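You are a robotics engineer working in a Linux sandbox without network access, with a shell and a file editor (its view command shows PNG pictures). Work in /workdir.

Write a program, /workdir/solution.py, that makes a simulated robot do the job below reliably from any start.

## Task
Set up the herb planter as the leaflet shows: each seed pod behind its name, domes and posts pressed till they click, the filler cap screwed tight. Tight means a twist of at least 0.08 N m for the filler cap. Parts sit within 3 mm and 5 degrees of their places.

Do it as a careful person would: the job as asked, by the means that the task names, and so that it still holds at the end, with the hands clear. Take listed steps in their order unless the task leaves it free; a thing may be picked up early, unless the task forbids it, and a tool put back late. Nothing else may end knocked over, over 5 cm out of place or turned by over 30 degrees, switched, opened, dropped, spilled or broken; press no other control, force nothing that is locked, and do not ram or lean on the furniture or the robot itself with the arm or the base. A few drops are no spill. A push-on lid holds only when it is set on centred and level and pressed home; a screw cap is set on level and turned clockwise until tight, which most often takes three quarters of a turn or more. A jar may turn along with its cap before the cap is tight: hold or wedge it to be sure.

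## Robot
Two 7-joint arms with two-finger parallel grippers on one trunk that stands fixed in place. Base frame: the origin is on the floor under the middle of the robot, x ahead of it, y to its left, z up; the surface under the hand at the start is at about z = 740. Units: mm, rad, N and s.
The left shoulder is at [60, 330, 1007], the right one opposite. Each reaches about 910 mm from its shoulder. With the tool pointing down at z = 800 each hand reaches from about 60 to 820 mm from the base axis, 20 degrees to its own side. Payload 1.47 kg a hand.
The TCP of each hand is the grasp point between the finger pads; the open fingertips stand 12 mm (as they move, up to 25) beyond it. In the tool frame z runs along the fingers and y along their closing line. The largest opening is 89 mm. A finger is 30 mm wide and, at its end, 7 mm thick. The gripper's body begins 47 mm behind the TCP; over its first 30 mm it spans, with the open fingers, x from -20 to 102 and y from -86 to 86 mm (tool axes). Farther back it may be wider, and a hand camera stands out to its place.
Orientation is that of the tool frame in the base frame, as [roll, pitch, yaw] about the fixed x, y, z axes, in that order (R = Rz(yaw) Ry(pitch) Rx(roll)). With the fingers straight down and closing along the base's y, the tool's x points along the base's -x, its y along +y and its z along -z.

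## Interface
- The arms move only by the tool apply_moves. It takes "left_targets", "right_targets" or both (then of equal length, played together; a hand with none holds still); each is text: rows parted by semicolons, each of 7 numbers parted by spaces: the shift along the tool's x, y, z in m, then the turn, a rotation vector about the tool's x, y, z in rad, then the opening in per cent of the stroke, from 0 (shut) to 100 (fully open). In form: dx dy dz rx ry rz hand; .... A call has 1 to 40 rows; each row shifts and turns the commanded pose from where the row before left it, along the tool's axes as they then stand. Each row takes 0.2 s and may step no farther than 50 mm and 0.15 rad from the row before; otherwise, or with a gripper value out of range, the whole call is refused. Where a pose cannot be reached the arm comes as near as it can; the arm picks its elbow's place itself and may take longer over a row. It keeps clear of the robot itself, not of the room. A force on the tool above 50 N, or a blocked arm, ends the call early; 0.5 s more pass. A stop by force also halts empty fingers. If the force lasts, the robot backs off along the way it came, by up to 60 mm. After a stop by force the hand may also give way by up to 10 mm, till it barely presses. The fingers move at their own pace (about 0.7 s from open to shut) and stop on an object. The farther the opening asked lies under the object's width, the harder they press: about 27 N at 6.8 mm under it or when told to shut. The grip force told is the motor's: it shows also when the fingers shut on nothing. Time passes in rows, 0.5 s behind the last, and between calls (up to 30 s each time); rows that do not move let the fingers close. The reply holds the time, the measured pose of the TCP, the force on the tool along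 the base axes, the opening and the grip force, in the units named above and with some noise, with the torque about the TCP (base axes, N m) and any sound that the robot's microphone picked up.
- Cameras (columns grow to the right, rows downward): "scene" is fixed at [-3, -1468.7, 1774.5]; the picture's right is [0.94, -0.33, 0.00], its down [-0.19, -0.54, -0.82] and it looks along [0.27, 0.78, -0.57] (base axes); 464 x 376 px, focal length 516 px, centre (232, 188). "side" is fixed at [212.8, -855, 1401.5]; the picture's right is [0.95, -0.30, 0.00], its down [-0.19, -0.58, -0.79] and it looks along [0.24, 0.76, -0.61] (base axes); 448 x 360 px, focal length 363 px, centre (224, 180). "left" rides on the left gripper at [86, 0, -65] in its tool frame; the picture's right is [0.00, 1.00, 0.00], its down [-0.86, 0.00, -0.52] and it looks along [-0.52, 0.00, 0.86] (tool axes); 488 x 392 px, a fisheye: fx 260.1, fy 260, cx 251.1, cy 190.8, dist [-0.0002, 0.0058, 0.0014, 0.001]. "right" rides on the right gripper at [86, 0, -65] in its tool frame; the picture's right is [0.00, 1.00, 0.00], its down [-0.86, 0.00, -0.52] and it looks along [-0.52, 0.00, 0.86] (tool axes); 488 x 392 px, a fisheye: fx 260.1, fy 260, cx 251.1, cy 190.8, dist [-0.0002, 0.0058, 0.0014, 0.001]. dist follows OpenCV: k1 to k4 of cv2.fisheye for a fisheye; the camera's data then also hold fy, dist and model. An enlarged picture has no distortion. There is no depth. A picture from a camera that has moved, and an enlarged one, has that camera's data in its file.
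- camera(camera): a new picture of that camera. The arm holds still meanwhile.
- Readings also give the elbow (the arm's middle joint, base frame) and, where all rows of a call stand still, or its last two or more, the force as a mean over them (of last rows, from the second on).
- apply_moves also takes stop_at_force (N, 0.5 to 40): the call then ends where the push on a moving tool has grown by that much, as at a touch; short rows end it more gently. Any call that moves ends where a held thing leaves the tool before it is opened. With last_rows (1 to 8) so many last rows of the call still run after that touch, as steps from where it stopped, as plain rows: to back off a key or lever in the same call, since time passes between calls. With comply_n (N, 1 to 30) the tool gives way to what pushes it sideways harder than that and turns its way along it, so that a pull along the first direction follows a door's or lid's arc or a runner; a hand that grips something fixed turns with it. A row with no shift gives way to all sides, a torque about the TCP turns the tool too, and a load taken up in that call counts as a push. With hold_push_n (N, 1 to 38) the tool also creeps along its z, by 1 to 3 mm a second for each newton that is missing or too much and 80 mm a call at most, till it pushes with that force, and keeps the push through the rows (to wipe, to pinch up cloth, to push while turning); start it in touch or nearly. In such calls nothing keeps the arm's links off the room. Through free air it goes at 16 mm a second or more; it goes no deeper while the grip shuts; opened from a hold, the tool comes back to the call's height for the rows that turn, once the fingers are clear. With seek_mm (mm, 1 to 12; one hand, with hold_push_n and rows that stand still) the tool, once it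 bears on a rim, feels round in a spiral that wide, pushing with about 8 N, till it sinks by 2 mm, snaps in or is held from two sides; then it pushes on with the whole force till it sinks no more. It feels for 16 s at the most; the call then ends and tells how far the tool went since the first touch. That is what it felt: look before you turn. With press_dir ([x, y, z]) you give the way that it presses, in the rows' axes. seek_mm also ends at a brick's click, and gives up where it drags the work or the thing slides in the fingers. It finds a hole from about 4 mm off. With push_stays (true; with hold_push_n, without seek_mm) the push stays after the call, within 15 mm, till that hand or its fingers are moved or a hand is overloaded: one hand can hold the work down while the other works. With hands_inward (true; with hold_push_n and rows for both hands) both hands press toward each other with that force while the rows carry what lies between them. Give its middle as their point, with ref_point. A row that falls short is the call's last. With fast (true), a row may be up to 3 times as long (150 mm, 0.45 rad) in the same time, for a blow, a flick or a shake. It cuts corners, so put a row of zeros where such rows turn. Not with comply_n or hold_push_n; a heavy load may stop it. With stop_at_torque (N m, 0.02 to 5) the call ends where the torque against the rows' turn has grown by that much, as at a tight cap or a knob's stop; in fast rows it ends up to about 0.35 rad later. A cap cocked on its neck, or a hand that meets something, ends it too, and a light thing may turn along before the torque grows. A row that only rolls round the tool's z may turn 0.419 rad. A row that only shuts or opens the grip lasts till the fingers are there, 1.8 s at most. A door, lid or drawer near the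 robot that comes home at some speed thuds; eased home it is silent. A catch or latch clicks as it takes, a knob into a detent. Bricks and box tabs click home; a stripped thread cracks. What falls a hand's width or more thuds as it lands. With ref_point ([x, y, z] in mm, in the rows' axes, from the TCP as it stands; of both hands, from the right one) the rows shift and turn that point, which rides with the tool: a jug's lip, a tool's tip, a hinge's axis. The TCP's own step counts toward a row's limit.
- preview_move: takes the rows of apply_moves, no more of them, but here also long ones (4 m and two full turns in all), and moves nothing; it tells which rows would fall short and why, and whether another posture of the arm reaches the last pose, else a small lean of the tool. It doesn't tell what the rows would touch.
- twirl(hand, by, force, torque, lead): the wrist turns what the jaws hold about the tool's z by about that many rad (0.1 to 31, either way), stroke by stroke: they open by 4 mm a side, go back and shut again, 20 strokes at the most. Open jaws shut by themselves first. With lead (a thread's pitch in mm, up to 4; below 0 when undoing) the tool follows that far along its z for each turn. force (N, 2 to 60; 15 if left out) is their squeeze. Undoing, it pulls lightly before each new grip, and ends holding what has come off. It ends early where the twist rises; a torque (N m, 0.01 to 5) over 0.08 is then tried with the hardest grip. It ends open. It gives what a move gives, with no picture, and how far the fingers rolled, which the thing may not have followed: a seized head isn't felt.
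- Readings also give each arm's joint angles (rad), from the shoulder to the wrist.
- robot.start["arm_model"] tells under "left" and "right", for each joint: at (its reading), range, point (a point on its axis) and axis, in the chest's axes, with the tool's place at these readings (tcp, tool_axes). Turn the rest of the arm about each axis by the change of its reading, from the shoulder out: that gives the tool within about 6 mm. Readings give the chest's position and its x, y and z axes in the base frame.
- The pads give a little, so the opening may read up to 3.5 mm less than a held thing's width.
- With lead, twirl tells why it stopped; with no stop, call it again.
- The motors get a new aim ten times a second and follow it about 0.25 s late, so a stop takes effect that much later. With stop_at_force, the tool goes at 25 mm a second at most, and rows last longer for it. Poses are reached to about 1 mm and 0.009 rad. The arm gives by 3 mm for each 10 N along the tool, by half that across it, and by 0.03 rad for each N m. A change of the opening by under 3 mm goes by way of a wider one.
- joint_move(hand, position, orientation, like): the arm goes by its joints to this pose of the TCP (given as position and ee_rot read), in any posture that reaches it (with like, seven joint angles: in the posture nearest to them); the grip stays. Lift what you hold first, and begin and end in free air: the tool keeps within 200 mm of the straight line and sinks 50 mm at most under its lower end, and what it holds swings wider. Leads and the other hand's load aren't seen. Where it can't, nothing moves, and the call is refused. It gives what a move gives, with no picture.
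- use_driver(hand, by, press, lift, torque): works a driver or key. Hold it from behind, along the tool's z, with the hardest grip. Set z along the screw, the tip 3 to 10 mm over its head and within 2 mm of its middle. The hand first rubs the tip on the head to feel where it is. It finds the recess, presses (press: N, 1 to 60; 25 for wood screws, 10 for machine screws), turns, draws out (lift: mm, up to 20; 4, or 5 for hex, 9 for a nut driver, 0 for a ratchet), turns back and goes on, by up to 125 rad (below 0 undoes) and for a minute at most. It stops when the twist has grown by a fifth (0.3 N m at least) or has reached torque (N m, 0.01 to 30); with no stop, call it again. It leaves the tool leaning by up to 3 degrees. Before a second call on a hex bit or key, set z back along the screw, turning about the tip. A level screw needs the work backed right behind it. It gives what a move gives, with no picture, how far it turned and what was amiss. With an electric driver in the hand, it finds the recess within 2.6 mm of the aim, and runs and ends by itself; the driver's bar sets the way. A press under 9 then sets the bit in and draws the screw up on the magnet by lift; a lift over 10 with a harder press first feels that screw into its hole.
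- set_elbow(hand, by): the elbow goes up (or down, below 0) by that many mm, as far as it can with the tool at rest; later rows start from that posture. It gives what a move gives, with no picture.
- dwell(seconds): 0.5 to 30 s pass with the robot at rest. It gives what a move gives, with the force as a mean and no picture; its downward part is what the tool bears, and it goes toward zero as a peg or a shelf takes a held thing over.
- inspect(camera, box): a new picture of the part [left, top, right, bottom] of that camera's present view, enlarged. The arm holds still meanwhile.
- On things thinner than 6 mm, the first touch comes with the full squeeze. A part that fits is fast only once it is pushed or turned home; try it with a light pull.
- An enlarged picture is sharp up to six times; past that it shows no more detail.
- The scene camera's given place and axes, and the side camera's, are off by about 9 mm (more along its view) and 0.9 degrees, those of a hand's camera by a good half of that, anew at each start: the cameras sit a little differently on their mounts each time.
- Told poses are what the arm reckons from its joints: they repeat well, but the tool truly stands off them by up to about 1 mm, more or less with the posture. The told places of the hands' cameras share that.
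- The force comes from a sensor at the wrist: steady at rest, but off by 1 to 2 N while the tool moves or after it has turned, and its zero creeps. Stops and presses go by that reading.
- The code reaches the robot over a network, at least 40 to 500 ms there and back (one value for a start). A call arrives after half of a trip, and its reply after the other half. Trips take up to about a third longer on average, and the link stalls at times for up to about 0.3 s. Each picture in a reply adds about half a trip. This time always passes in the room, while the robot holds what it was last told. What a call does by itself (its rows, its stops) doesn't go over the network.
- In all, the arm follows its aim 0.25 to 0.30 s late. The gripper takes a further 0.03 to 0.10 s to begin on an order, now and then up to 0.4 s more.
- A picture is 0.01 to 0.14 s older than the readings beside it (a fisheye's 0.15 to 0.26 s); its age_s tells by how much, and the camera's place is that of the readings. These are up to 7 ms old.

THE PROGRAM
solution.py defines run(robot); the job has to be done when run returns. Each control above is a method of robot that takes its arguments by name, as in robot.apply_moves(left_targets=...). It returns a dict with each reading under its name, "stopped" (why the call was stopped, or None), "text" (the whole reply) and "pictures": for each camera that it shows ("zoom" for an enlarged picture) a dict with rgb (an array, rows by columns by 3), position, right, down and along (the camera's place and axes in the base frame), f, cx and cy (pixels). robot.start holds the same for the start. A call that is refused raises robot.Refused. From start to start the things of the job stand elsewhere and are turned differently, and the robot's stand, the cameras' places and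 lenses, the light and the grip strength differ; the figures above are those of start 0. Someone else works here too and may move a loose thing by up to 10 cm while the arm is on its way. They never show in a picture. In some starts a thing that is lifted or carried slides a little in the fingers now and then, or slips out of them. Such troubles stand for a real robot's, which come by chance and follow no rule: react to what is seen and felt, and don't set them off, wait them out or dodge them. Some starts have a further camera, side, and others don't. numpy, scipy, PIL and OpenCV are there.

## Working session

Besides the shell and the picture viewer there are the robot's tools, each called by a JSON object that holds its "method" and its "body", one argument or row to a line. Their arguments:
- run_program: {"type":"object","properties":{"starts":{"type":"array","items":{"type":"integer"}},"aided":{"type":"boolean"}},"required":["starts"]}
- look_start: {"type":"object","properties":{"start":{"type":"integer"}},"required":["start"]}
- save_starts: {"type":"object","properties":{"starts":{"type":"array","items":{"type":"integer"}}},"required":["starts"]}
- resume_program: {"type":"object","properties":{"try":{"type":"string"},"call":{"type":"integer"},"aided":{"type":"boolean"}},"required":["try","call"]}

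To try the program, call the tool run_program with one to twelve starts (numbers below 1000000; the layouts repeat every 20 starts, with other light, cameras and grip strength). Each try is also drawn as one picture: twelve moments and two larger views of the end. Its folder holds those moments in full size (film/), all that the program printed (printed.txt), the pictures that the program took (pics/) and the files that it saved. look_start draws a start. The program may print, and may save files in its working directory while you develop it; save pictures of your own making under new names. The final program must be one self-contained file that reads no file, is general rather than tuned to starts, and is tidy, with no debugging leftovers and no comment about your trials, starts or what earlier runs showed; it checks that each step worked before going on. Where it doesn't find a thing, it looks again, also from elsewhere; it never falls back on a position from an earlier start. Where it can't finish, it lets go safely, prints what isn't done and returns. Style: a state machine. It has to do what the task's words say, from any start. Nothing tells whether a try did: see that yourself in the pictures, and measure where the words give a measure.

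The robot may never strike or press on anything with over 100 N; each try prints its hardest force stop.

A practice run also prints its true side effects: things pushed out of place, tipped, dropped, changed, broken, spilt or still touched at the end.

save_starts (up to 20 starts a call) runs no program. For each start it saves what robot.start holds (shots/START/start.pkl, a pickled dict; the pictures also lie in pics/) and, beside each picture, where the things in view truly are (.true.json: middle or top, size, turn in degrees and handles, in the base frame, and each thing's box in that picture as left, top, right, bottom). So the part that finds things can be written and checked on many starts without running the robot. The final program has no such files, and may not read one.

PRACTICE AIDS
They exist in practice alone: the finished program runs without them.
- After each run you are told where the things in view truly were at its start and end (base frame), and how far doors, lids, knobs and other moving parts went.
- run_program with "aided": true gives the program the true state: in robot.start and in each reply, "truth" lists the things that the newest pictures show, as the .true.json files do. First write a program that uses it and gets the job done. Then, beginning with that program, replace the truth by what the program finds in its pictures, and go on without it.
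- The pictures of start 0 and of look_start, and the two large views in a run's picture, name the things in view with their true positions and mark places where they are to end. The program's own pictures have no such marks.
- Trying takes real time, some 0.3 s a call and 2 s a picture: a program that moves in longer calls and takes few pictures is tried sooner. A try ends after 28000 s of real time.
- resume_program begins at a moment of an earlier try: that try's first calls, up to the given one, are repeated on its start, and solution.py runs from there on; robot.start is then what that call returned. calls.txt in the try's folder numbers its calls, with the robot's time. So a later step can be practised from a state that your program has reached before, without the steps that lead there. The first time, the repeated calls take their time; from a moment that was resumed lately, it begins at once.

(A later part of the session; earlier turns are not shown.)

```bash
cd /workdir/dev; wc -l src/*.py; cat src/a_shapes.py
```

```text
  275 src/a_shapes.py
  317 src/b_vision.py
  266 src/c_arm.py
  114 src/d_scene.py
  401 src/e_job.py
 1373 total
"""Sets up the herb planter in the leaflet's order: filler cap, deck, net pots, seed pods, domes, posts, lamp bar.

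The hand cameras are calibrated on the tank and on the fingers. Parts are found by their colour and measured by
fitting their outlines. A state machine takes each part through find, pick, carry, seat and check.
Units are mm, rad and N; poses are 4 x 4 matrices.
"""
import itertools
import math
from dataclasses import dataclass, field
from functools import cached_property

import cv2
import numpy as np
from scipy.optimize import least_squares, linear_sum_assignment
from scipy.spatial import ConvexHull
from scipy.spatial.transform import Rotation

X, Y, Z = np.eye(3)
HANDS = ("right", "left")


class Trouble(Exception):
    """A step did not go as it should."""


# ---------------------------------------------------------------- poses

def frame(position=(0, 0, 0), turn=(0, 0, 0)):
    pose = np.eye(4)
    pose[:3, :3] = Rotation.from_rotvec(turn).as_matrix()
    pose[:3, 3] = position
    return pose


def inverse(pose):
    return np.linalg.inv(pose)


def place(pose, points):
    return np.asarray(points, float) @ pose[:3, :3].T + pose[:3, 3]


def shifted(pose, shift):
    return frame(shift) @ pose


def unit(vectors):
    return vectors / (np.linalg.norm(vectors, axis=-1, keepdims=True) + 1e-12)


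def wrap(angle):
    return (angle + math.pi) % math.tau - math.pi


def heading(pose):
    return math.atan2(pose[1, 0], pose[0, 0])


def tilt(pose):
    return math.acos(np.clip(pose[2, 2], -1, 1))


def turn_between(first, second):
    """The rotation vector, in the first pose's axes, that leads to the second."""
    return Rotation.from_matrix(first[:3, :3].T @ second[:3, :3]).as_rotvec()


# ---------------------------------------------------------------- shapes

# A colour is its red, green and blue relative to the table's, then the least and most light that falls on it.
COLOURS = {
    "white": (2.16, 1.93, 2.14, 0.72, 1.2),
    "paper": (1.80, 1.60, 1.78, 0.55, 1.3),
    "slate": (0.87, 0.82, 0.95, 0.55, 1.25),
    "black": (0.37, 0.34, 0.39, 0.1, 1.45),
    "peat": (0.42, 0.33, 0.35, 0.2, 1.4),
    "finger": (0.42, 0.38, 0.42, 0.1, 1.3),
    "wood": (1.58, 1.20, 1.02, 0.5, 1.25),
    "metal": (1.10, 1.00, 1.10, 0.6, 2.4),
    "clear": (1.65, 1.66, 1.90, 0.9, 1.1),
    "teal": (0.66, 1.25, 1.48, 0.5, 1.25),
    "basil": (0.90, 1.37, 0.90, 0.55, 1.25),
    "sage": (1.15, 0.74, 1.49, 0.55, 1.25),
    "thyme": (1.95, 1.50, 0.62, 0.55, 1.25),
    "mint": (0.70, 1.03, 1.80, 0.55, 1.25),
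    "chives": (1.80, 0.64, 0.68, 0.55, 1.25),
}
HERBS = ("basil", "sage", "thyme", "mint", "chives")


class Piece:
    """A convex solid of one colour."""

    def __init__(self, points, colour):
        hull = ConvexHull(points)
        self.colour = colour
        self.points = hull.points[hull.vertices]
        self.middle = self.points.mean(0)
        self.radius = np.linalg.norm(self.points - self.middle, axis=1).max()
        self.planes = np.unique(hull.equations.round(6), axis=0)
        face, corner = np.nonzero(hull.neighbors > np.arange(len(hull.neighbors))[:, None])
        self.sides = hull.equations[np.stack([face, hull.neighbors[face, corner]])]
        self.ends = hull.points[[hull.simplices[face, (corner + k) % 3] for k in (1, 2)]]

    def outline(self, eye, grain):
        """Points of the silhouette, about an angle `grain` apart, with their tangents and outward directions."""
        facing = self.sides[..., :3] @ eye + self.sides[..., 3] > 0
        first, second = self.ends[:, facing[0] != facing[1]]
        span = np.linalg.norm(unit(first - eye) - unit(second - eye), axis=1)
        marks = np.concatenate([[0], np.cumsum(span)])
        along = np.arange(grain / 2, marks[-1], grain)
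        edge = np.searchsorted(marks, along) - 1
        share = ((along - marks[edge]) / span[edge])[:, None]
        points = first[edge] + share * (second - first)[edge]
        tangents = unit(second - first)[edge]
        outward = unit(np.cross(tangents, points - eye))
        return points, tangents, outward * np.sign(((points - self.middle) * outward).sum(1))[:, None]

    def entry(self, eye, points):
        """Where the ray to each point enters the solid, as a share of the way to it; infinite where it misses."""
        rays = points - eye
        result = np.full(len(points), np.inf)
        toward = self.middle - eye
        near = toward @ toward - (rays @ toward) ** 2 / (rays * rays).sum(1) < self.radius ** 2
        if not near.any():
            return result
        slope = rays[near] @ self.planes[:, :3].T + 1e-12
        share = -(self.planes[:, :3] @ eye + self.planes[:, 3]) / slope
        enter = np.where(slope < 0, share, -np.inf).max(1)
        leave = np.where(slope > 0, share, np.inf).min(1)
        result[near] = np.where((enter < leave) & (leave > 0), enter, np.inf)
        return result


def block(xs, ys, zs, colour, bevel=0.0):
    corners = np.array(list(itertools.product(xs, ys, zs)), float)
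    inward = -bevel * np.sign(corners - corners.mean(0))
    return Piece(np.vstack([corners + inward * (1 - axis) for axis in np.eye(3)]), colour)


def ring(radius, middle, count=40):
    angles = np.arange(count) * math.tau / count
    return np.stack([np.cos(angles), np.sin(angles), 0 * angles], 1) * radius + middle


def lathe(profile, colour, at=(0, 0)):
    """A round solid from (height, radius) pairs."""
    return Piece(np.vstack([ring(radius, (*at, height)) for height, radius in profile]), colour)


@dataclass(eq=False)
class Shape:
    """Solids, and holes (radius, middle) in their upper faces. The origin is the middle of the underside."""
    pieces: list
    holes: list = field(default_factory=list)

    def __post_init__(self):
        self.points = np.vstack([piece.points for piece in self.pieces])
        self.low, self.high = self.points.min(0), self.points.max(0)
        self.height = self.high[2]
        self.middle, self.radius = (self.low + self.high) / 2, np.linalg.norm(self.high - self.low) / 2
        self.round = abs(self.high[0] - self.high[1]) < 1

    @cached_property
    def surface(self):
        """Points spread over the surface, to measure distances from."""
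        spacing = 4.0 if (self.high - self.low).max() < 100 else 7.0
        found = []
        for piece in self.pieces:
            for a, b, c in piece.points[ConvexHull(piece.points).simplices]:
                shares = np.linspace(0, 1, 2 + int(max(np.linalg.norm([b - a, c - a, c - b], axis=1)) / spacing))
                u, v = (share.reshape(-1, 1) for share in np.meshgrid(shares, shares))
                found.append((a + u * (b - a) + v * (c - a))[(u + v <= 1).ravel()])
        points = np.vstack(found)
        points = points[np.argsort(-points[:, 2], kind="stable")]
        return points[np.unique(np.floor(points / spacing), axis=0, return_index=True)[1]]

    def edges(self, eye, grain):
        """The edges seen from `eye`: points, tangents, outward directions and the colours just inside."""
        found = []
        for piece in self.pieces:
            points, tangents, outward = piece.outline(eye, grain)
            seen = np.ones(len(points), bool)
            for other in self.pieces:
                if other is not piece:
                    limit = np.inf if other.colour == piece.colour else 1
                    seen &= other.entry(eye, points + 0.6 * outward) >= limit
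            found.append((points[seen], tangents[seen], outward[seen], [piece.colour] * seen.sum()))
        for radius, middle in self.holes:
            count = int(math.tau * radius / (grain * np.linalg.norm(eye - middle))) + 8
            points = ring(radius, middle, count)
            outward = unit(middle - points)
            seen = ((outward * unit(eye - points)).sum(1) < 0.2) & (eye[2] > middle[2])
            found.append((points[seen], np.cross(Z, outward)[seen], outward[seen],
                          [self.pieces[0].colour] * seen.sum()))
        return [np.concatenate([part[k] for part in found]) for k in range(4)]


# The tank's x runs from its name tags to its back, its y to the left.
TANK_TOP = 60.0
TROUGH_X = -20.66
NECK = (34.3, -115.0)
NECK_TOP = 70.9
POST_YS = (-172.0, 172.0)
SLOT_YS = (120.0, 60.0, 0.0, -60.0, -120.0)
TAG_HEIGHT = 40.0
STAND_YS = (-28.0, 28.0)
POST_SHOULDER = 164.0

TANK = Shape([block((-55, 14), (-186, 186), (0, TANK_TOP), "white", 0.2),
              block((13, 55), (-186, 186), (0, TANK_TOP), "white", 0.9),
              lathe([(TANK_TOP - 1, 12.2), (NECK_TOP - 1, 12.2), (NECK_TOP, 11.2)], "white", NECK)],
             [(8.15, (TROUGH_X, y, TANK_TOP)) for y in POST_YS] + [(8.55, (*NECK, NECK_TOP))])
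DECK = Shape([block((-29, 29), (-154, 154), (0, 16), "slate")], [(17.3, (0, y, 16)) for y in SLOT_YS])
BAR = Shape([block((-24, 24), (-186, 186), (13, 20), "wood", 1.0), block((-24, 24), (-186, 186), (0, 13), "metal")])
STAND = Shape([block((-23.4, 23.4), (-51.6, 51.6), (0, 33.3), "wood", 0.3)])
POST = Shape([lathe([(0, 6.5), (2, 8), (POST_SHOULDER, 8)], "metal"),
              lathe([(POST_SHOULDER, 5.6), (175.5, 5.6), (178, 4.0)], "metal")])
CAP = Shape([lathe([(0, 16.8), (15, 16.8)], "teal")])
POT = Shape([lathe([(0, 11.3), (1.5, 12.5), (42, 16.3)], "black"), lathe([(42, 23.5), (45, 23.5)], "black"),
             lathe([(45, 19.5), (52, 19.5), (53.5, 18)], "black")])
PODS = {herb: Shape([lathe([(47, 13.35), (62, 13.35), (63, 12.4)], herb),
                     lathe([(0, 8.6), (2, 9.7), (42, 13.2), (47, 13.2)], "peat")]) for herb in HERBS}
DOME = Shape([lathe([(0, 23.4), (27, 23.4), (29.8, 22.2), (31, 19.5)], "clear")])
LEAFLET = Shape([Piece([(x + dx, y, z) for x, z in ((0, 1), (146, 266)) for dx in (0, 2) for y in (-210, 210)], "paper")])


@dataclass(eq=False)
class Thing:
    name: str
    shape: Shape
    pose: np.ndarray

    @property
    def position(self):
        return self.pose[:3, 3]


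def surface_points(things):
    return np.vstack([np.zeros((0, 3)), *(place(thing.pose, thing.shape.surface) for thing in things)])


def fingertip(width):
    """How far the fingertips stand beyond the TCP: they swing on links."""
    return math.sqrt(55 ** 2 - (width / 2 - 8.5) ** 2) - 29.75


def gripper_boxes(width):
    """The hand as boxes (x, y and z ranges) in the tool frame."""
    half, tip = width / 2, fingertip(width)
    knuckle = 52 + 0.77 * half
    boxes = [((-26, 26), (-52, 52), (-85, -47)), ((-57, 40), (-52, 52), (-150, -83)),
             ((72, 108), (-16, 16), (-95, -54)), ((35, 80), (-8, 8), (-128, -88))]
    for side in (-1, 1):
        boxes += [((-16, 16), (side * half, side * (half + 7.5)), (tip - 16, tip)),
                  ((-16, 16), (side * half, side * (half + 12.5)), (tip - 42, tip - 16)),
                  ((-19, 19), (side * (half - 3), side * (half + 24)), (tip - 58, tip - 38)),
                  ((-10, 10), (side * 45, side * knuckle), (-90, tip - 58))]
    return boxes


def finger_edges(width):
    """Points on the fingers' straight edges as the hand's camera sees them, in the form of Shape.edges."""
    half, tip = width / 2, fingertip(width)
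    found = []
    for side in (-1, 1):
        for first, second, outward in (((-14.3, half, tip - 7), (-14.3, half, tip - 34), -X),
                                       ((-10, half, tip - 1.4), (10, half, tip - 1.4), Z),
                                       ((16, half + 7, tip - 4), (16, half + 7, tip - 13), Y),
                                       ((16, half + 8.1, tip - 19), (16, half + 8.1, tip - 34), Y)):
            points = np.linspace(first, second, 14) * (1, side, 1)
            found.append((points, np.tile(unit(points[-1] - points[0]), (14, 1)),
                          np.tile(outward * (1, side, 1), (14, 1)), ["finger"] * 14))
    return [np.concatenate([part[k] for part in found]) for k in range(4)]
```

```bash
cd /workdir/dev; cat src/b_vision.py
```

```text
# ---------------------------------------------------------------- vision

WORK_XS, WORK_YS = (150.0, 960.0), (-720.0, 640.0)
TO_TONE = np.array([[1 / 3, 1 / 3, 1 / 3], [1.2, -1.2, 0], [0, -1.2, 1.2]], np.float32).T


def soft_step(value):
    return 0.5 + 0.5 * np.tanh(value)


def unlikeness(tones, colour):
    """How far tones lie from a colour in any light that it may have."""
    *rgb, dimmest, brightest = COLOURS[colour]
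    tone = np.float32(rgb) @ TO_TONE
    light = np.clip(tones @ tone / (tone @ tone), dimmest, brightest)
    return np.linalg.norm(tones - light[..., None] * tone, axis=-1)


def likeness(tones, colour):
    """From 0 to 1: whether tones show a colour rather than the table, in light or in shade."""
    if colour == "clear":
        tint = (tones[..., 2] - 0.5 * tones[..., 1]) / np.maximum(tones[..., 0], 0.5)
        return (soft_step((tint - 0.05) / 0.03) * soft_step((0.3 - tint) / 0.05)
                * soft_step((tones[..., 0] - 1.0) / 0.12) * soft_step((tones[..., 1] + 0.25) / 0.05))
    from_table = np.linalg.norm(tones - np.clip(tones[..., :1], 0.6, 1.3) * np.float32(X), axis=-1)
    from_colour = unlikeness(tones, colour)
    strength = np.linalg.norm((np.float32(COLOURS[colour][:3]) @ TO_TONE)[1:])
    return soft_step((from_table - from_colour) / 0.05) * soft_step((0.08 + 0.3 * strength - from_colour) / 0.05)


def is_bare(tones):
    """Whether tones show the table."""
    return (np.linalg.norm(tones[..., 1:], axis=-1) < 0.07 * tones[..., 0]) & (np.abs(tones[..., 0] - 1.05) < 0.45)


class View:
    """A picture with its camera's pose. Tones are brightness and two tints, relative to the table's colour."""

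    def __init__(self, picture, tool, mount, width):
        self.lens = picture
        self.tool, self.width = tool, width
        self.fisheye = picture.get("model") == "fisheye"
        self.focal = np.array([picture["f"], picture.get("fy", picture["f"])])
        self.centre = np.array([picture["cx"], picture["cy"]]) - 0.5
        self.rgb = picture["rgb"].astype(np.float32)
        self.size = np.array(self.rgb.shape[1::-1])
        self.tones = None
        self.hand = Thing("hand", Shape([block(*box, "finger") for box in gripper_boxes(width)[:1]
                                         + gripper_boxes(width)[4:]]), tool)
        self.mount(mount)

    def mount(self, mount):
        self.pose = self.tool @ mount
        self.eye = self.pose[:3, 3]

    def balance(self, table_colour):
        self.tones = (self.rgb / np.float32(table_colour)) @ TO_TONE

    def pixels(self, points):
        seen = (points - self.eye) @ self.pose[:3, :3]
        across, depth = seen[..., :2], seen[..., 2:]
        if not self.fisheye:
            return self.centre + self.focal * across / np.maximum(depth, 1e-3)
        radius = np.linalg.norm(across, axis=-1, keepdims=True) + 1e-9
        angle = np.arctan2(radius, depth)
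        bent = angle * np.polyval([*self.lens["dist"][::-1], 1], angle ** 2)
        return self.centre + self.focal * across * bent / radius

    def contains(self, pixels, border=3):
        inside = ((pixels > border) & (pixels < self.size - 1 - border)).all(-1)
        return inside & (np.linalg.norm((pixels - self.centre) / self.focal, axis=-1) < 1.05) if self.fisheye else inside

    def sample(self, image, pixels):
        grid = np.float32(pixels).reshape(pixels.shape[0], -1, 2)
        values = cv2.remap(image, grid, None, cv2.INTER_CUBIC, borderMode=cv2.BORDER_REPLICATE)
        return values.reshape(pixels.shape[:-1] + image.shape[2:])

    def sees(self, points, blockers=()):
        """Whether points lie in the picture with neither the hand nor one of the blockers before them."""
        seen = self.contains(self.pixels(points))
        things = (self.hand, *blockers)
        towards = np.array([place(thing.pose, thing.shape.middle) for thing in things]) - self.eye
        nearest = (towards ** 2).sum(1) - ((unit(points - self.eye) @ towards.T) ** 2).max(0, initial=0)
        for thing in (thing for thing, gap in zip(things, nearest) if gap < thing.shape.radius ** 2):
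            back = inverse(thing.pose)
            for piece in thing.shape.pieces:
                seen[seen] = piece.entry(place(back, self.eye), place(back, points[seen])) > 0.995
        return seen


class Edges:
    """Edge points of a model, and how well the picture shows an edge at each offset across them."""

    def __init__(self, view, edges, pose, reach, blockers=None):
        points, tangents, outward, colours = edges
        points, tangents, outward = place(pose, points), tangents @ pose[:3, :3].T, outward @ pose[:3, :3].T
        size = np.linalg.norm(points - view.eye, axis=1) / view.focal[0]
        seen = view.contains(view.pixels(points))
        if blockers is not None:
            beside = [points + side * size[:, None] * outward for side in (-2, 2)]
            seen &= view.sees(np.vstack(beside), blockers).reshape(2, -1).all(0)
        self.view, self.points, self.size = view, points[seen], size[seen]
        if len(self.points) < 8:
            return
        self.pixels = view.pixels(self.points)
        along = unit(view.pixels(self.points + 0.1 * tangents[seen]) - self.pixels)
        across = view.pixels(self.points + 0.1 * outward[seen]) - self.pixels
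        self.normals = unit(across - along * (across * along).sum(1, keepdims=True))
        offsets = np.arange(-reach - 3, reach + 3.1, 0.5)
        grid = (self.pixels[:, None, None] + offsets[:, None, None] * self.normals[:, None, None]
                + np.arange(-2, 3)[:, None] * along[:, None, None])
        tones = view.sample(view.tones, grid).mean(2)
        inner, outer = tones[:, 1:-11], tones[:, 11:-1]
        self.offsets = offsets[6:-6]
        self.slope = np.linalg.norm(tones[:, 8:-4] - tones[:, 4:-8], axis=-1)
        self.score = np.zeros_like(self.slope)
        for colour in np.unique(colours[seen]):
            rows = colours[seen] == colour
            within, without = unlikeness(inner[rows], colour), unlikeness(outer[rows], colour)
            gate = soft_step((without - within) / 0.05 + 0.4)
            if colour != "clear":
                gate *= 0.3 + 0.7 * soft_step((0.3 - within) / 0.1)
            self.score[rows] = gate * self.slope[rows] ** 2 / (self.slope[rows] ** 2 + 0.12 ** 2)

    def nearest(self, spread):
        """For each point the offset of its likeliest edge, and how much that counts."""
        before, here, after = self.slope[:, :-2], self.slope[:, 1:-1], self.slope[:, 2:]
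        merit = self.score[:, 1:-1] * ((here >= before) & (here > after))
        best = (merit * here ** 0.5 / (1 + (self.offsets[1:-1] / spread) ** 2)).argmax(1)
        before, here, after, merit = (a[np.arange(len(best)), best] for a in (before, here, after, merit))
        fine = 0.25 * (before - after) / np.minimum(before - 2 * here + after, -1e-6)
        return self.offsets[1:-1][best] + np.clip(fine, -0.5, 0.5), np.where(merit > 0.12, merit, 0)


@dataclass
class Freedom:
    """A way that a thing may lie off a guess: along a direction, or about it; how far to search; how far at most."""
    direction: np.ndarray
    search: float = 0.0
    sigma: float = 100.0
    pivot: np.ndarray = None

    def motion(self, amount):
        if self.pivot is None:
            return frame(self.direction * amount)
        return frame(self.pivot, self.direction * amount) @ frame(-self.pivot)

    def effect(self, edges):
        """Pixels across each edge for a unit of this motion."""
        moved = place(self.motion(1e-4), edges.points)
        return ((edges.view.pixels(moved) - edges.pixels) * edges.normals).sum(1) / 1e-4


def on_table(pose, search, turn=None, height=None):
    """The freedoms of a thing that stands level."""
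    freedoms = [Freedom(X, search), Freedom(Y, search)]
    if turn is not None:
        freedoms.append(Freedom(Z, turn, 1.0, pose[:3, 3].copy()))
    if height is not None:
        freedoms.append(Freedom(Z, 0.0, height))
    return freedoms


@dataclass
class Fit:
    pose: np.ndarray
    quality: float = 0.0
    count: int = 0
    amounts: np.ndarray = None
    doubts: np.ndarray = None


def fit_outline(views, shape, guess, freedoms, blockers=()):
    """The pose near a guess at which a shape's edges lie best on those of the pictures."""
    amounts = np.zeros(len(freedoms))
    stiffness = np.diag([freedom.sigma ** -2 for freedom in freedoms])

    def posed():
        pose = guess
        for freedom, amount in zip(freedoms[::-1], amounts[::-1]):
            pose = freedom.motion(amount) @ pose
        return pose

    def traced(reach):
        pose, found = posed(), []
        for view in views:
            eye = place(inverse(pose), view.eye)
            extent = 2 * shape.radius / np.linalg.norm(eye - shape.middle)
            grain = max(2 / view.focal[0], min(extent, 1.5) / 90)
            edges = Edges(view, shape.edges(eye, grain), pose, reach(view), blockers)
            if len(edges.points) >= 8:
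                found.append((edges, np.stack([freedom.effect(edges) for freedom in freedoms], 1)))
        if not found:
            raise Trouble("too little of it is in view")
        return found

    try:
        for narrowing in (1.0, 0.3):
            spans = narrowing * np.array([freedom.search for freedom in freedoms])
            if not spans.any():
                break
            reach = max(np.linalg.norm(effect * spans, axis=1).max() for _, effect in traced(lambda view: 1))
            found = traced(lambda view: min(int(reach) + 2, 80))
            effects = np.abs(np.vstack([effect for _, effect in found]))
            most = int(6000 ** (1 / np.count_nonzero(spans))) // 2
            counts = np.minimum(np.ceil(spans * np.percentile(effects, 90, axis=0)), most).astype(int)
            trials = np.array(list(itertools.product(*(np.linspace(-s, s, 2 * n + 1) for s, n in zip(spans, counts)))))
            blur = 1 + int(2 * (spans / np.maximum(counts, 1) * effects.mean(0)).max())
            total = np.zeros(len(trials))
            for edges, effect in found:
                score = cv2.dilate(edges.score, np.ones((1, blur | 1)))
                column = np.rint(2 * (trials @ effect.T - edges.offsets[0])).astype(int)
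                total += score[np.arange(len(score)), np.clip(column, 0, score.shape[1] - 1)].sum(1)
            amounts += trials[(total * (1 - 0.03 * ((trials / (spans + 1e-9)) ** 2).sum(1))).argmax()]
        for spread in (2.5, 1.5, 1.0):
            found = traced(lambda view: int(2 + spread * (1 if view.fisheye else 1.6)))
            effect = np.vstack([effect for _, effect in found])
            offset, merit = np.hstack([edges.nearest(spread) for edges, _ in found])
            slack = np.hstack([np.hypot(0.45, 0.2 / edges.size) for edges, _ in found])
            step = np.zeros(len(freedoms))
            for _ in range(6):
                miss = (offset - effect @ step) / slack
                weight = merit / (1 + (miss / spread) ** 2) ** 2 / (3 * slack) ** 2
                normal = effect.T * weight @ effect + stiffness
                step = np.linalg.solve(normal, effect.T * weight @ offset - stiffness @ amounts)
            amounts += step
    except Trouble:
        return Fit(guess)
    quality = np.mean(np.minimum(merit / 0.35, 1) * (np.abs(miss) < 1.7))
    return Fit(posed(), quality, len(miss), amounts, np.sqrt(np.diag(np.linalg.inv(normal))))


def candidates(views, shape, table, blockers):
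    """Likely poses of a shape standing on the table, judged by its colour in a plan view, the best first."""
    piece = shape.pieces[0]
    back, left = shape.high[:2]
    step = 2.5 if shape.round else 5.0
    height = 0 if shape is LEAFLET else piece.points[:, 2].max() - (12 if shape is DOME else 4 if shape.round else 0)
    grid = np.stack(np.meshgrid(np.arange(*WORK_XS, step), np.arange(*WORK_YS, step), [table + height],
                                indexing="ij"), -1)[:, :, 0]
    coarse = grid[2::4, 2::4]
    evidence = np.zeros((*grid.shape[:2], 3), np.float32)
    for view in views:
        weight = view.sees(coarse.reshape(-1, 3), blockers).reshape(coarse.shape[:2])
        weight = np.float32(weight * (300 / np.linalg.norm(coarse - view.eye, axis=-1)) ** 4)
        weight = cv2.resize(weight, grid.shape[1::-1], interpolation=cv2.INTER_NEAREST)
        tones = cv2.GaussianBlur(view.tones, (0, 0), 1.0)
        layers = np.dstack([likeness(tones, piece.colour), is_bare(tones), np.ones(tones.shape[:2])])
        evidence += weight[..., None] * view.sample(np.float32(layers), view.pixels(grid))
    shown, bare, seen = (evidence[..., layer] / (evidence[..., 2] + 1e-6) for layer in range(3))
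    bare_around, seen_around = (cv2.blur(image, (int((130 + 2 * left) / step),) * 2) for image in (bare, seen))
    reach = int(math.hypot(back, left) / step) + 7
    u, v = np.meshgrid(*[np.arange(-reach, reach + 1) * step] * 2, indexing="ij")
    yaws = [0.0] if shape.round else np.radians(np.arange(*{TANK: (-180, 180), LEAFLET: (-60, 61)}.get(shape, (0, 180)), 5))
    scores = []
    for yaw in yaws:
        x, y = u * math.cos(yaw) + v * math.sin(yaw), v * math.cos(yaw) - u * math.sin(yaw)
        if shape.round:
            outside = np.hypot(x, y) - (back if shape is not POT else 21)
        elif shape is LEAFLET:
            outside = np.maximum.reduce([-x, np.abs(y) - left, np.where(x > 70, np.inf, -np.inf)])
        else:
            outside = np.maximum(np.abs(x) - back, np.abs(y) - left)
        body, around = outside < -1, (outside > 3) & (outside < (12 if shape.round else 22))
        if shape is TANK:
            body &= (np.abs(x - TROUGH_X) > 32) | (np.abs(y) > 157)
        if shape is DECK:
            holes = np.hypot(x, (y + 30) % 60 - 30) < 15
            body, around = body & ~holes, around | (body & holes)
        cover, rim, body_seen, rim_seen = (cv2.filter2D(image, -1, np.float32(mask) / mask.sum())
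                                           for image in (shown, seen) for mask in (body, around))
        scores.append(cover / np.maximum(body_seen, 0.75) - 0.8 * rim / np.maximum(rim_seen, 0.5))
    scores = np.array(scores)
    best = scores.max(0) * (bare_around > 0.15 * seen_around)
    while best.max() > 0.2:
        i, j = np.unravel_index(best.argmax(), best.shape)
        yield frame((*grid[i, j, :2], table), Z * yaws[scores[:, i, j].argmax()])
        best[np.linalg.norm(grid - grid[i, j], axis=-1) < (1.3 * back if shape.round else 50)] = 0


def calibrate(views, mount, tank):
    """A hand camera's true mount and the tank's pose, from views of the tank and of the open fingers."""
    scale = np.array([1, 1, 1, 0.003, 0.003, 0.003, 1, 1, 1, 0.003])
    sigma = np.array([4, 4, 4, 4, 4, 4, 100, 100, 10, 100])
    state = np.zeros(10)

    def apply(values):
        change = values * scale
        for view in views:
            view.mount(mount @ frame(change[:3], change[3:6]))
        return mount @ frame(change[:3], change[3:6]), tank @ frame(change[6:9], Z * change[9])

    def misses(values, sightings):
        pose = apply(values)[1]
        terms = [((edges.view.pixels(place(pose if on_tank else edges.view.tool, points)) - found)
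                  * edges.normals).sum(1) * weight for edges, on_tank, points, found, weight in sightings]
        return np.concatenate(terms + [values / sigma * 0.3])

    for spread, with_fingers in ((3, False), (2, False), (1, False), (4, True), (1.5, True), (1, True)):
        pose, sightings = apply(state)[1], []
        for view in views:
            own = Fit(pose, 1.0) if with_fingers else fit_outline([view], TANK, pose, on_table(pose, 12, 0.03, 10.0))
            models = [(False, view.tool, Edges(view, finger_edges(view.width), view.tool, 6))] if with_fingers else []
            if own.quality > 0.3:
                outline = TANK.edges(place(inverse(own.pose), view.eye), 0.015)
                models.append((True, own.pose, Edges(view, outline, own.pose, 4, ())))
            for on_tank, at, edges in (model for model in models if len(model[2].points) >= 8):
                offset, merit = edges.nearest(1.5 if on_tank else spread)
                sightings.append((edges, on_tank, place(inverse(at), edges.points),
                                  edges.pixels + offset[:, None] * edges.normals, np.sqrt(merit)))
        state = least_squares(misses, state, loss="cauchy", f_scale=0.5 * spread, args=(sightings,)).x
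    ends = np.cumsum([len(sighting[2]) for sighting in sightings])
    terms = np.split(misses(state, sightings), ends)
    quality = min(np.mean((np.abs(term) < 1.0) & (sighting[4] > 0))
                  for term, sighting in zip(terms, sightings) if sighting[1])
    return *apply(state), quality
```

```bash
cd /workdir/dev; cat src/c_arm.py
```

```text
# ---------------------------------------------------------------- arms

UPPER_ARM, FOREARM, FOREARM_SKEW = 297.7, 351.2, 0.2225
WRIST_BACK, WRIST_ASIDE = 247.0, 76.0
LINK_RADII = (42, 48, 50)
STROKE = 88.8
REST_JOINTS = [0.1, -0.5, -0.7, 2.1, -0.3, 1.5, -1.4]
SCATTER = np.diag([0.5, 0.5, 0.5, 0.003, 0.003, 0.003]) ** 2


def hand_pose(position, yaw, lean=0.0):
    """Fingers down. At yaw 0 the camera is on the robot's side; a lean tips the fingers toward the camera."""
    return frame(position, Z * yaw) @ frame(turn=Y * (math.pi + lean))


def hand_yaw(pose):
    return math.atan2(-pose[0, 1], pose[1, 1])


def blend(first, second, share, swing=0.0):
    """A pose part of the way between two, turning by `swing` about the vertical on the way."""
    rest = turn_between(first, frame(turn=-Z * swing) @ second)
    pose = frame(turn=Z * swing * share) @ first @ frame(turn=rest * share)
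    pose[:3, 3] = first[:3, 3] + share * (second[:3, 3] - first[:3, 3])
    return pose


def box_distance(points, boxes):
    """The least signed distance of any point from any box."""
    if not len(points):
        return np.inf
    boxes = np.asarray(boxes, float)
    beyond = np.abs(points[:, None] - boxes.mean(2)) - np.abs(boxes[..., 1] - boxes[..., 0]) / 2
    return (np.linalg.norm(np.maximum(beyond, 0), axis=2) + np.minimum(beyond.max(2), 0)).min()


class Arm:
    """One arm with its hand and camera. `load` is the part that it holds, posed in the tool frame."""

    def __init__(self, robot, side):
        self.robot, self.side = robot, side
        self.sign = 1 if side == "left" else -1
        self.reading = robot.start
        self.shoulder = np.add(robot.start["chest position"], robot.start["arm_model"][side]["point"][0])
        self.opening = STROKE
        self.load = None
        self.heard = ""
        picture = robot.start["pictures"][side]
        camera = frame(picture["position"])
        camera[:3, :3] = Rotation.from_matrix(np.transpose([picture[k] for k in ("right", "down", "along")])).as_matrix()
        self.mount = inverse(self.pose) @ camera
        self.aim, self.doubt = self.pose, SCATTER
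        self.table = 740.0
        self.table_colour = None

    @property
    def pose(self):
        turn = Rotation.from_euler("xyz", self.reading[self.side + "_ee_rot"]).as_rotvec()
        return frame(self.reading[self.side + "_position"], turn)

    @property
    def width(self):
        return self.reading[self.side + "_gripper_width"]

    @property
    def joints(self):
        return np.array(self.reading[self.side + "_joint angles"])

    @property
    def twisted(self):
        """Whether the elbow has drifted so far round that the shoulder's joints may run out."""
        return np.abs(self.joints[[0, 2]]).max() > 1.5

    @property
    def force(self):
        return np.array(self.reading[self.side + "_ft_force"])

    @property
    def torque(self):
        return np.array(self.reading[self.side + "_wrist_torque"])

    def posture(self, pose):
        """With the elbow up: the wrist's distance from the shoulder, the hand's roll, and the joints near the hand."""
        axis = pose[:3, 2]
        knee = pose[:3, 3] - WRIST_BACK * axis
        back = self.shoulder - knee
        for _ in range(3):
            aside = unit(back - axis * (back @ axis))
            wrist = knee + WRIST_ASIDE * aside
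            span = np.linalg.norm(self.shoulder - wrist)
            inward = (self.shoulder - wrist) / span
            rise = FOREARM_SKEW + math.acos(np.clip((span ** 2 + FOREARM ** 2 - UPPER_ARM ** 2) / (2 * span * FOREARM), -1, 1))
            back = inward * math.cos(rise) + unit(Z - inward * inward[2]) * math.sin(rise)
        roll = math.atan2(-(aside @ pose[:3, 1]), -(aside @ pose[:3, 0]))
        return span, roll, (pose[:3, 3] - 150 * axis, knee, wrist, wrist + 340 * back)

    def reaches(self, pose):
        span, roll, _ = self.posture(pose)
        return 150 < span < 632 and abs(roll) < 2.7

    def within_reach(self, pose):
        """The pose, drawn toward the shoulder as far as it must be."""
        inward = unit((self.shoulder - pose[:3, 3]) * (1, 1, 0))
        for _ in range(60):
            if self.posture(pose)[0] < 632:
                break
            pose = shifted(pose, 5 * inward)
        return pose

    def things(self):
        """The hand, the forearm and the load as they stand."""
        joints = place(inverse(self.pose), self.posture(self.pose)[2])
        ball = unit(np.array([corner for corner in itertools.product((-1, 0, 1), repeat=3) if any(corner)]))
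        links = [Piece(np.vstack([first + radius * ball, second + radius * ball]), "white")
                 for first, second, radius in zip(joints, joints[1:], LINK_RADII)]
        body = Thing("arm", Shape([block(*box, "finger") for box in gripper_boxes(self.width)] + links), self.pose)
        return [body, Thing(self.load.name, self.load.shape, self.pose @ self.load.pose)] if self.load else [body]

    def clearance(self, pose, width, points):
        """How far the hand, the forearm and the load stay from the points."""
        load = self.load
        local = place(inverse(pose), points)
        near = local[(np.abs(local[:, :2]) < 150).all(1) & (local[:, 2] < 65)]
        room = box_distance(near, gripper_boxes(width))
        if load is not None:
            local = place(inverse(load.pose), local)
            near = local[((local > load.shape.low - 40) & (local < load.shape.high + 40)).all(1)]
            room = min(room, box_distance(near, [np.transpose([load.shape.low, load.shape.high])]))
        joints = self.posture(pose)[2]
        high = points[points[:, 2] > min(joint[2] for joint in joints) - 100]
        for first, second, radius in zip(joints, joints[1:], LINK_RADII):
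            share = np.clip((high - first) @ (second - first) / ((second - first) ** 2).sum(), 0, 1)
            room = min(room, np.linalg.norm(high - first - share[:, None] * (second - first), axis=1)
                       .min(initial=np.inf) - radius)
        return min(room, 40.0)

    def swing(self, first, second):
        """The turn about the vertical from the present pose to another that keeps the last joint within its range."""
        def bearing(pose):
            return math.atan2(pose[1, 3] - self.shoulder[1], pose[0, 3] - self.shoulder[0])

        expected = self.posture(second)[1] - self.sign * self.joints[6] + bearing(second) - bearing(first)
        return expected + wrap(hand_yaw(second) - hand_yaw(first) - expected)

    def call(self, control, **arguments):
        try:
            reply = getattr(self.robot, control)(**arguments)
        except self.robot.Refused as refusal:
            raise Trouble(f"{control} was refused: {refusal}") from None
        self.reading = reply
        self.heard += "".join(line for line in reply["text"].splitlines() if line.startswith("heard"))
        return reply["stopped"]

    def track(self, aim=None):
        """Estimates the commanded pose, which rows count from and the measured one scatters about."""
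        if aim is not None:
            miss = np.concatenate([self.pose[:3, 3] - aim[:3, 3], aim[:3, :3] @ turn_between(aim, self.pose)])
        if aim is None or miss @ np.linalg.solve(SCATTER, miss) > 100:
            self.aim, self.doubt = self.pose, SCATTER
            return
        lever = np.eye(6)
        lever[:3, 3:] = np.cross(aim[:3, 3] - self.aim[:3, 3], np.eye(3))
        doubt = lever @ self.doubt @ lever.T + 0.01 * SCATTER
        gain = doubt @ np.linalg.inv(doubt + SCATTER)
        change = gain @ miss
        self.aim = frame(aim[:3, 3] + change[:3], change[3:]) @ frame(-aim[:3, 3]) @ aim
        self.doubt = doubt - gain @ doubt

    def follow(self, poses, rest=0, **options):
        """Moves through poses, then stands still for `rest` rows; returns why it was stopped, if it was."""
        poses = [pose for first, second in zip([self.aim, *poses], poses) for pose in self.line(first, second, 49)]
        poses += [poses[-1] if poses else self.aim] * rest
        grip = 100 * min(self.opening / STROKE, 1.0)
        for batch in (poses[first:first + 40] for first in range(0, len(poses), 40)):
            rows = [(*place(inverse(first), second[:3, 3]) / 1000, *turn_between(first, second), grip)
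                    for first, second in zip([self.aim, *batch], batch)]
            text = "; ".join(" ".join(f"{value:.6f}" for value in row) for row in rows)
            stopped = self.call("apply_moves", **{self.side + "_targets": text}, **options)
            self.track(None if stopped else batch[-1])
            if stopped:
                return stopped
        return None

    @staticmethod
    def line(first, second, stride, swing=0.0):
        turn = abs(swing) + np.linalg.norm(turn_between(first, frame(turn=-Z * swing) @ second))
        count = max(1, math.ceil(np.linalg.norm(second[:3, 3] - first[:3, 3]) / stride), math.ceil(turn / 0.145))
        return [blend(first, second, (k + 1) / count, swing) for k in range(count)]

    def slide(self, goal, stride=25.0, **options):
        """Moves straight to a nearby pose."""
        return self.follow(self.line(self.aim, goal, stride), **options)

    def settle(self, goal, stride=25.0):
        """Moves to a nearby pose and corrects what the arm falls short of it."""
        for _ in range(3):
            if self.slide(goal, stride, rest=1):
                raise Trouble("the hand met something")
            if np.linalg.norm(self.aim[:3, 3] - goal[:3, 3]) < 0.45:
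                break

    def travel(self, goal, points):
        """Moves to a pose by the lowest arch that keeps clear of the points."""
        start, goal = self.aim, self.within_reach(goal)
        swing = self.swing(start, goal)
        width = max(self.width, self.opening)
        ends = [self.clearance(pose, width, points) for pose in (start, goal)]
        for level in np.arange(min(start[2, 3], goal[2, 3]), 1160, 25):
            first, last = (shifted(pose, Z * max(level - pose[2, 3], 0)) for pose in (start, goal))
            across = [self.within_reach(pose) for pose in (first, *self.line(first, last, 20, swing))]
            if all(self.clearance(pose, width, points) > min(25, *(end + 10 for end in ends)) for pose in across):
                break
        across = [self.within_reach(pose) for pose in self.line(first, last, 42, swing)]
        rise = self.line(start, self.within_reach(first), 35) if first[2, 3] > start[2, 3] else []
        fall = self.line(across[-1], goal, 35) if last[2, 3] > goal[2, 3] else []
        if stopped := self.follow(rise + across + fall, rest=2):
            raise Trouble(stopped)
        if np.linalg.norm(self.pose[:3, 3] - goal[:3, 3]) > 8 or np.linalg.norm(turn_between(self.pose, goal)) > 0.06:
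            raise Trouble("the arm did not get there")

    def park(self, points):
        """Moves out to the side, and into a posture from which the elbow swings forward freely."""
        home = hand_pose((330, self.sign * 580, 1080), self.sign * 2.2)
        if np.linalg.norm(self.pose[:3, 3] - home[:3, 3]) > 20:
            self.travel(home, points)
        if np.abs(self.joints - REST_JOINTS).max() > 0.35:
            self.call("joint_move", hand=self.side, position=home[:3, 3].tolist(), like=REST_JOINTS,
                      orientation=Rotation.from_matrix(home[:3, :3]).as_euler("xyz").tolist())
            self.track()

    def grip(self, opening):
        self.opening = opening
        return self.follow([], rest=2)

    def holds(self, width):
        return self.opening == 0 and -4.5 < self.width - width < 1.5

    def view(self, box=None):
        """A picture from the hand's camera, or an enlarged one of a box in it."""
        if box is None:
            picture = self.robot.camera(camera=self.side)["pictures"][self.side]
        else:
            picture = self.robot.inspect(camera=self.side, box=box)["pictures"]["zoom"]
        view = View(picture, self.pose, self.mount, self.width)
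        spots = np.stack(np.meshgrid(np.arange(290, 720, 10.0), np.arange(-550, 450, 10.0), [self.table]), -1)
        spots = spots.reshape(-1, 3)
        spots = spots[view.sees(spots)]
        if len(spots) > 50:
            colours = view.sample(cv2.GaussianBlur(view.rgb, (0, 0), 1.5), view.pixels(spots)[None])[0] + 1
            if self.table_colour is None:
                green = colours[:, 1] / (colours[:, 0] + colours[:, 2] + 10)
                self.table_colour = np.median(colours[(green > np.median(green)) & (green < np.percentile(green, 90))], 0)
            tones = colours / self.table_colour @ TO_TONE
            bare = is_bare(tones)
            if bare.sum() > 100:
                view.balance(self.table_colour * np.median(tones[bare, 0]))
                return view
        view.balance(self.table_colour)
        return view

    def aimed(self, point, yaw, elevation, distance):
        """The tool pose from which the camera looks down on a point."""
        along = self.mount[:3, 2]
        pose = hand_pose(np.zeros(3), yaw, elevation - math.atan2(along[2], -along[0]))
        return shifted(pose, point - place(pose, self.mount[:3, 3] + distance * along))
```

```bash
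cd /workdir/dev; cat src/d_scene.py
```

```text
# ---------------------------------------------------------------- the table

STOCK = [("deck", DECK, 1), ("lamp bar", BAR, 1), ("leaflet", LEAFLET, 1), ("stand", STAND, 1), ("net pot", POT, 5),
         *((herb + " pod", PODS[herb], 1) for herb in HERBS), ("filler cap", CAP, 1), ("dome", DOME, 5)]


def standing(thing, search, height=None):
    """The freedoms of a thing that stands upright."""
    turn = None if thing.shape.round else 0.6 * search / thing.shape.high[1]
    return on_table(thing.pose, search, turn, height)


class Scene:
    """What stands where: the tank, the parts seated in it, and the loose things around it."""

    def __init__(self, tank):
        self.tank = Thing("tank", TANK, tank)
        self.table = tank[2, 3]
        self.seated, self.loose = [], []

    def things(self, without=None):
        return [thing for thing in (self.tank, *self.seated, *self.loose) if thing is not without]

    def named(self, name):
        return [thing for thing in self.loose if thing.name == name]

    def points(self, without=None):
        return surface_points(self.things(without))

    def blockers(self, thing, extra=()):
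        """What may hide a thing."""
        return [other for other in (*self.things(thing), *extra) if other is not None and other.shape is not DOME]

    def share_seen(self, view, thing, extra=()):
        points = thing.shape.edges(place(inverse(thing.pose), view.eye), 0.02)[0]
        return view.sees(place(thing.pose, points), self.blockers(thing, extra)).mean() if len(points) else 0.0

    def move(self, thing, pose):
        """Puts a thing at a pose, along with what it carries."""
        riders = self.seated if thing is self.tank else self.named("post") if thing.shape is STAND else []
        for rider in riders:
            rider.pose = pose @ inverse(thing.pose) @ rider.pose
        thing.pose = pose

    def fit(self, views, thing, freedoms, extra=()):
        return fit_outline(views, thing.shape, thing.pose, freedoms, self.blockers(thing, extra))

    def follow_tank(self, views, extra=()):
        """Corrects the tank's pose by the little that it may be off."""
        tank = self.tank
        freedoms = [Freedom(X, 4, 2.0), Freedom(Y, 4, 2.0), Freedom(Z, 0.02, 0.01, tank.position.copy()), Freedom(Z, 0, 0.7)]
        fit = self.fit(views, tank, freedoms, extra)
        if fit.quality < 0.5:
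            raise Trouble("the tank is not where it was")
        self.move(tank, fit.pose)

    def locate_tank(self, views, extra=()):
        """Finds the tank again, wherever it stands."""
        tank, before, fits = self.tank, self.tank.pose, []
        for guess in (before, *itertools.islice(candidates(views, TANK, self.table, extra), 2)):
            self.move(tank, guess)
            fits.append(self.fit(views, tank, on_table(guess, 14, 0.06, 1.0), extra))
        best = max(fits, key=lambda fit: fit.quality)
        self.move(tank, best.pose if best.quality > 0.55 else before)
        if best.quality <= 0.55:
            raise Trouble("the tank cannot be made out")

    def overlaps(self, thing):
        """Whether a thing would stand inside another one."""
        low = thing.shape.low * 0.6 if thing.shape is not LEAFLET else np.array([0, -150, 0])
        points = place(thing.pose, np.linspace(low * Y, -low * Y, 9))
        for other in self.things(thing):
            local = place(inverse(other.pose), points)[:, :2]
            if ((local > other.shape.low[:2] - 3) & (local < other.shape.high[:2] + 3)).all(1).any():
                return True
        return False

    def search(self, views, name, shape, count):
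        """Adds the `count` likeliest things of a shape that the pictures agree on."""
        rated = []
        guesses = (Thing(name, shape, pose) for pose in candidates(views, shape, self.table, self.blockers(None)))
        for thing in itertools.islice((thing for thing in guesses if not self.overlaps(thing)), count + 3):
            witnesses = sorted((view for view in views if self.share_seen(view, thing) > 0.4),
                               key=lambda view: np.linalg.norm(view.eye - thing.position))[:4]
            for search in (45, 45) if shape is LEAFLET else (8,) if shape.round else (14,):
                fit = self.fit(witnesses, thing, standing(thing, search))
                thing.pose = fit.pose
            rated.append((fit.quality - 0.2 / max(len(witnesses), 1), thing))
        for rating, thing in sorted(rated, key=lambda entry: -entry[0]):
            if rating > 0.35 and count and not self.overlaps(thing):
                self.loose.append(thing)
                count -= 1

    def missing(self):
        """The things that are neither seated nor known to stand on the table: name, shape and how many."""
        names = [thing.name for thing in self.things()]
        return [(name, shape, count - names.count(name)) for name, shape, count in STOCK if names.count(name) < count]

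    def read_tags(self, views):
        """The herbs whose names stand on the tank's front, from left to right."""
        votes = np.zeros((len(SLOT_YS), len(HERBS)))
        for view in views:
            if place(inverse(self.tank.pose), view.eye)[0] < TANK.low[0] - 40:
                for slot, middle in enumerate(SLOT_YS):
                    spots = place(self.tank.pose, [(TANK.low[0], middle + y, TAG_HEIGHT + z)
                                                   for y in range(-20, 21, 2) for z in range(-10, 11, 2)])
                    tones = view.sample(view.tones, view.pixels(spots)[None])[0]
                    votes[slot] += [(likeness(tones, herb) * view.sees(spots)).mean() for herb in HERBS]
        slots, herbs = linear_sum_assignment(-votes)
        if votes[slots, herbs].min() < 0.04:
            raise Trouble("the names on the tank cannot be made out")
        return [HERBS[herb] for herb in herbs]
```

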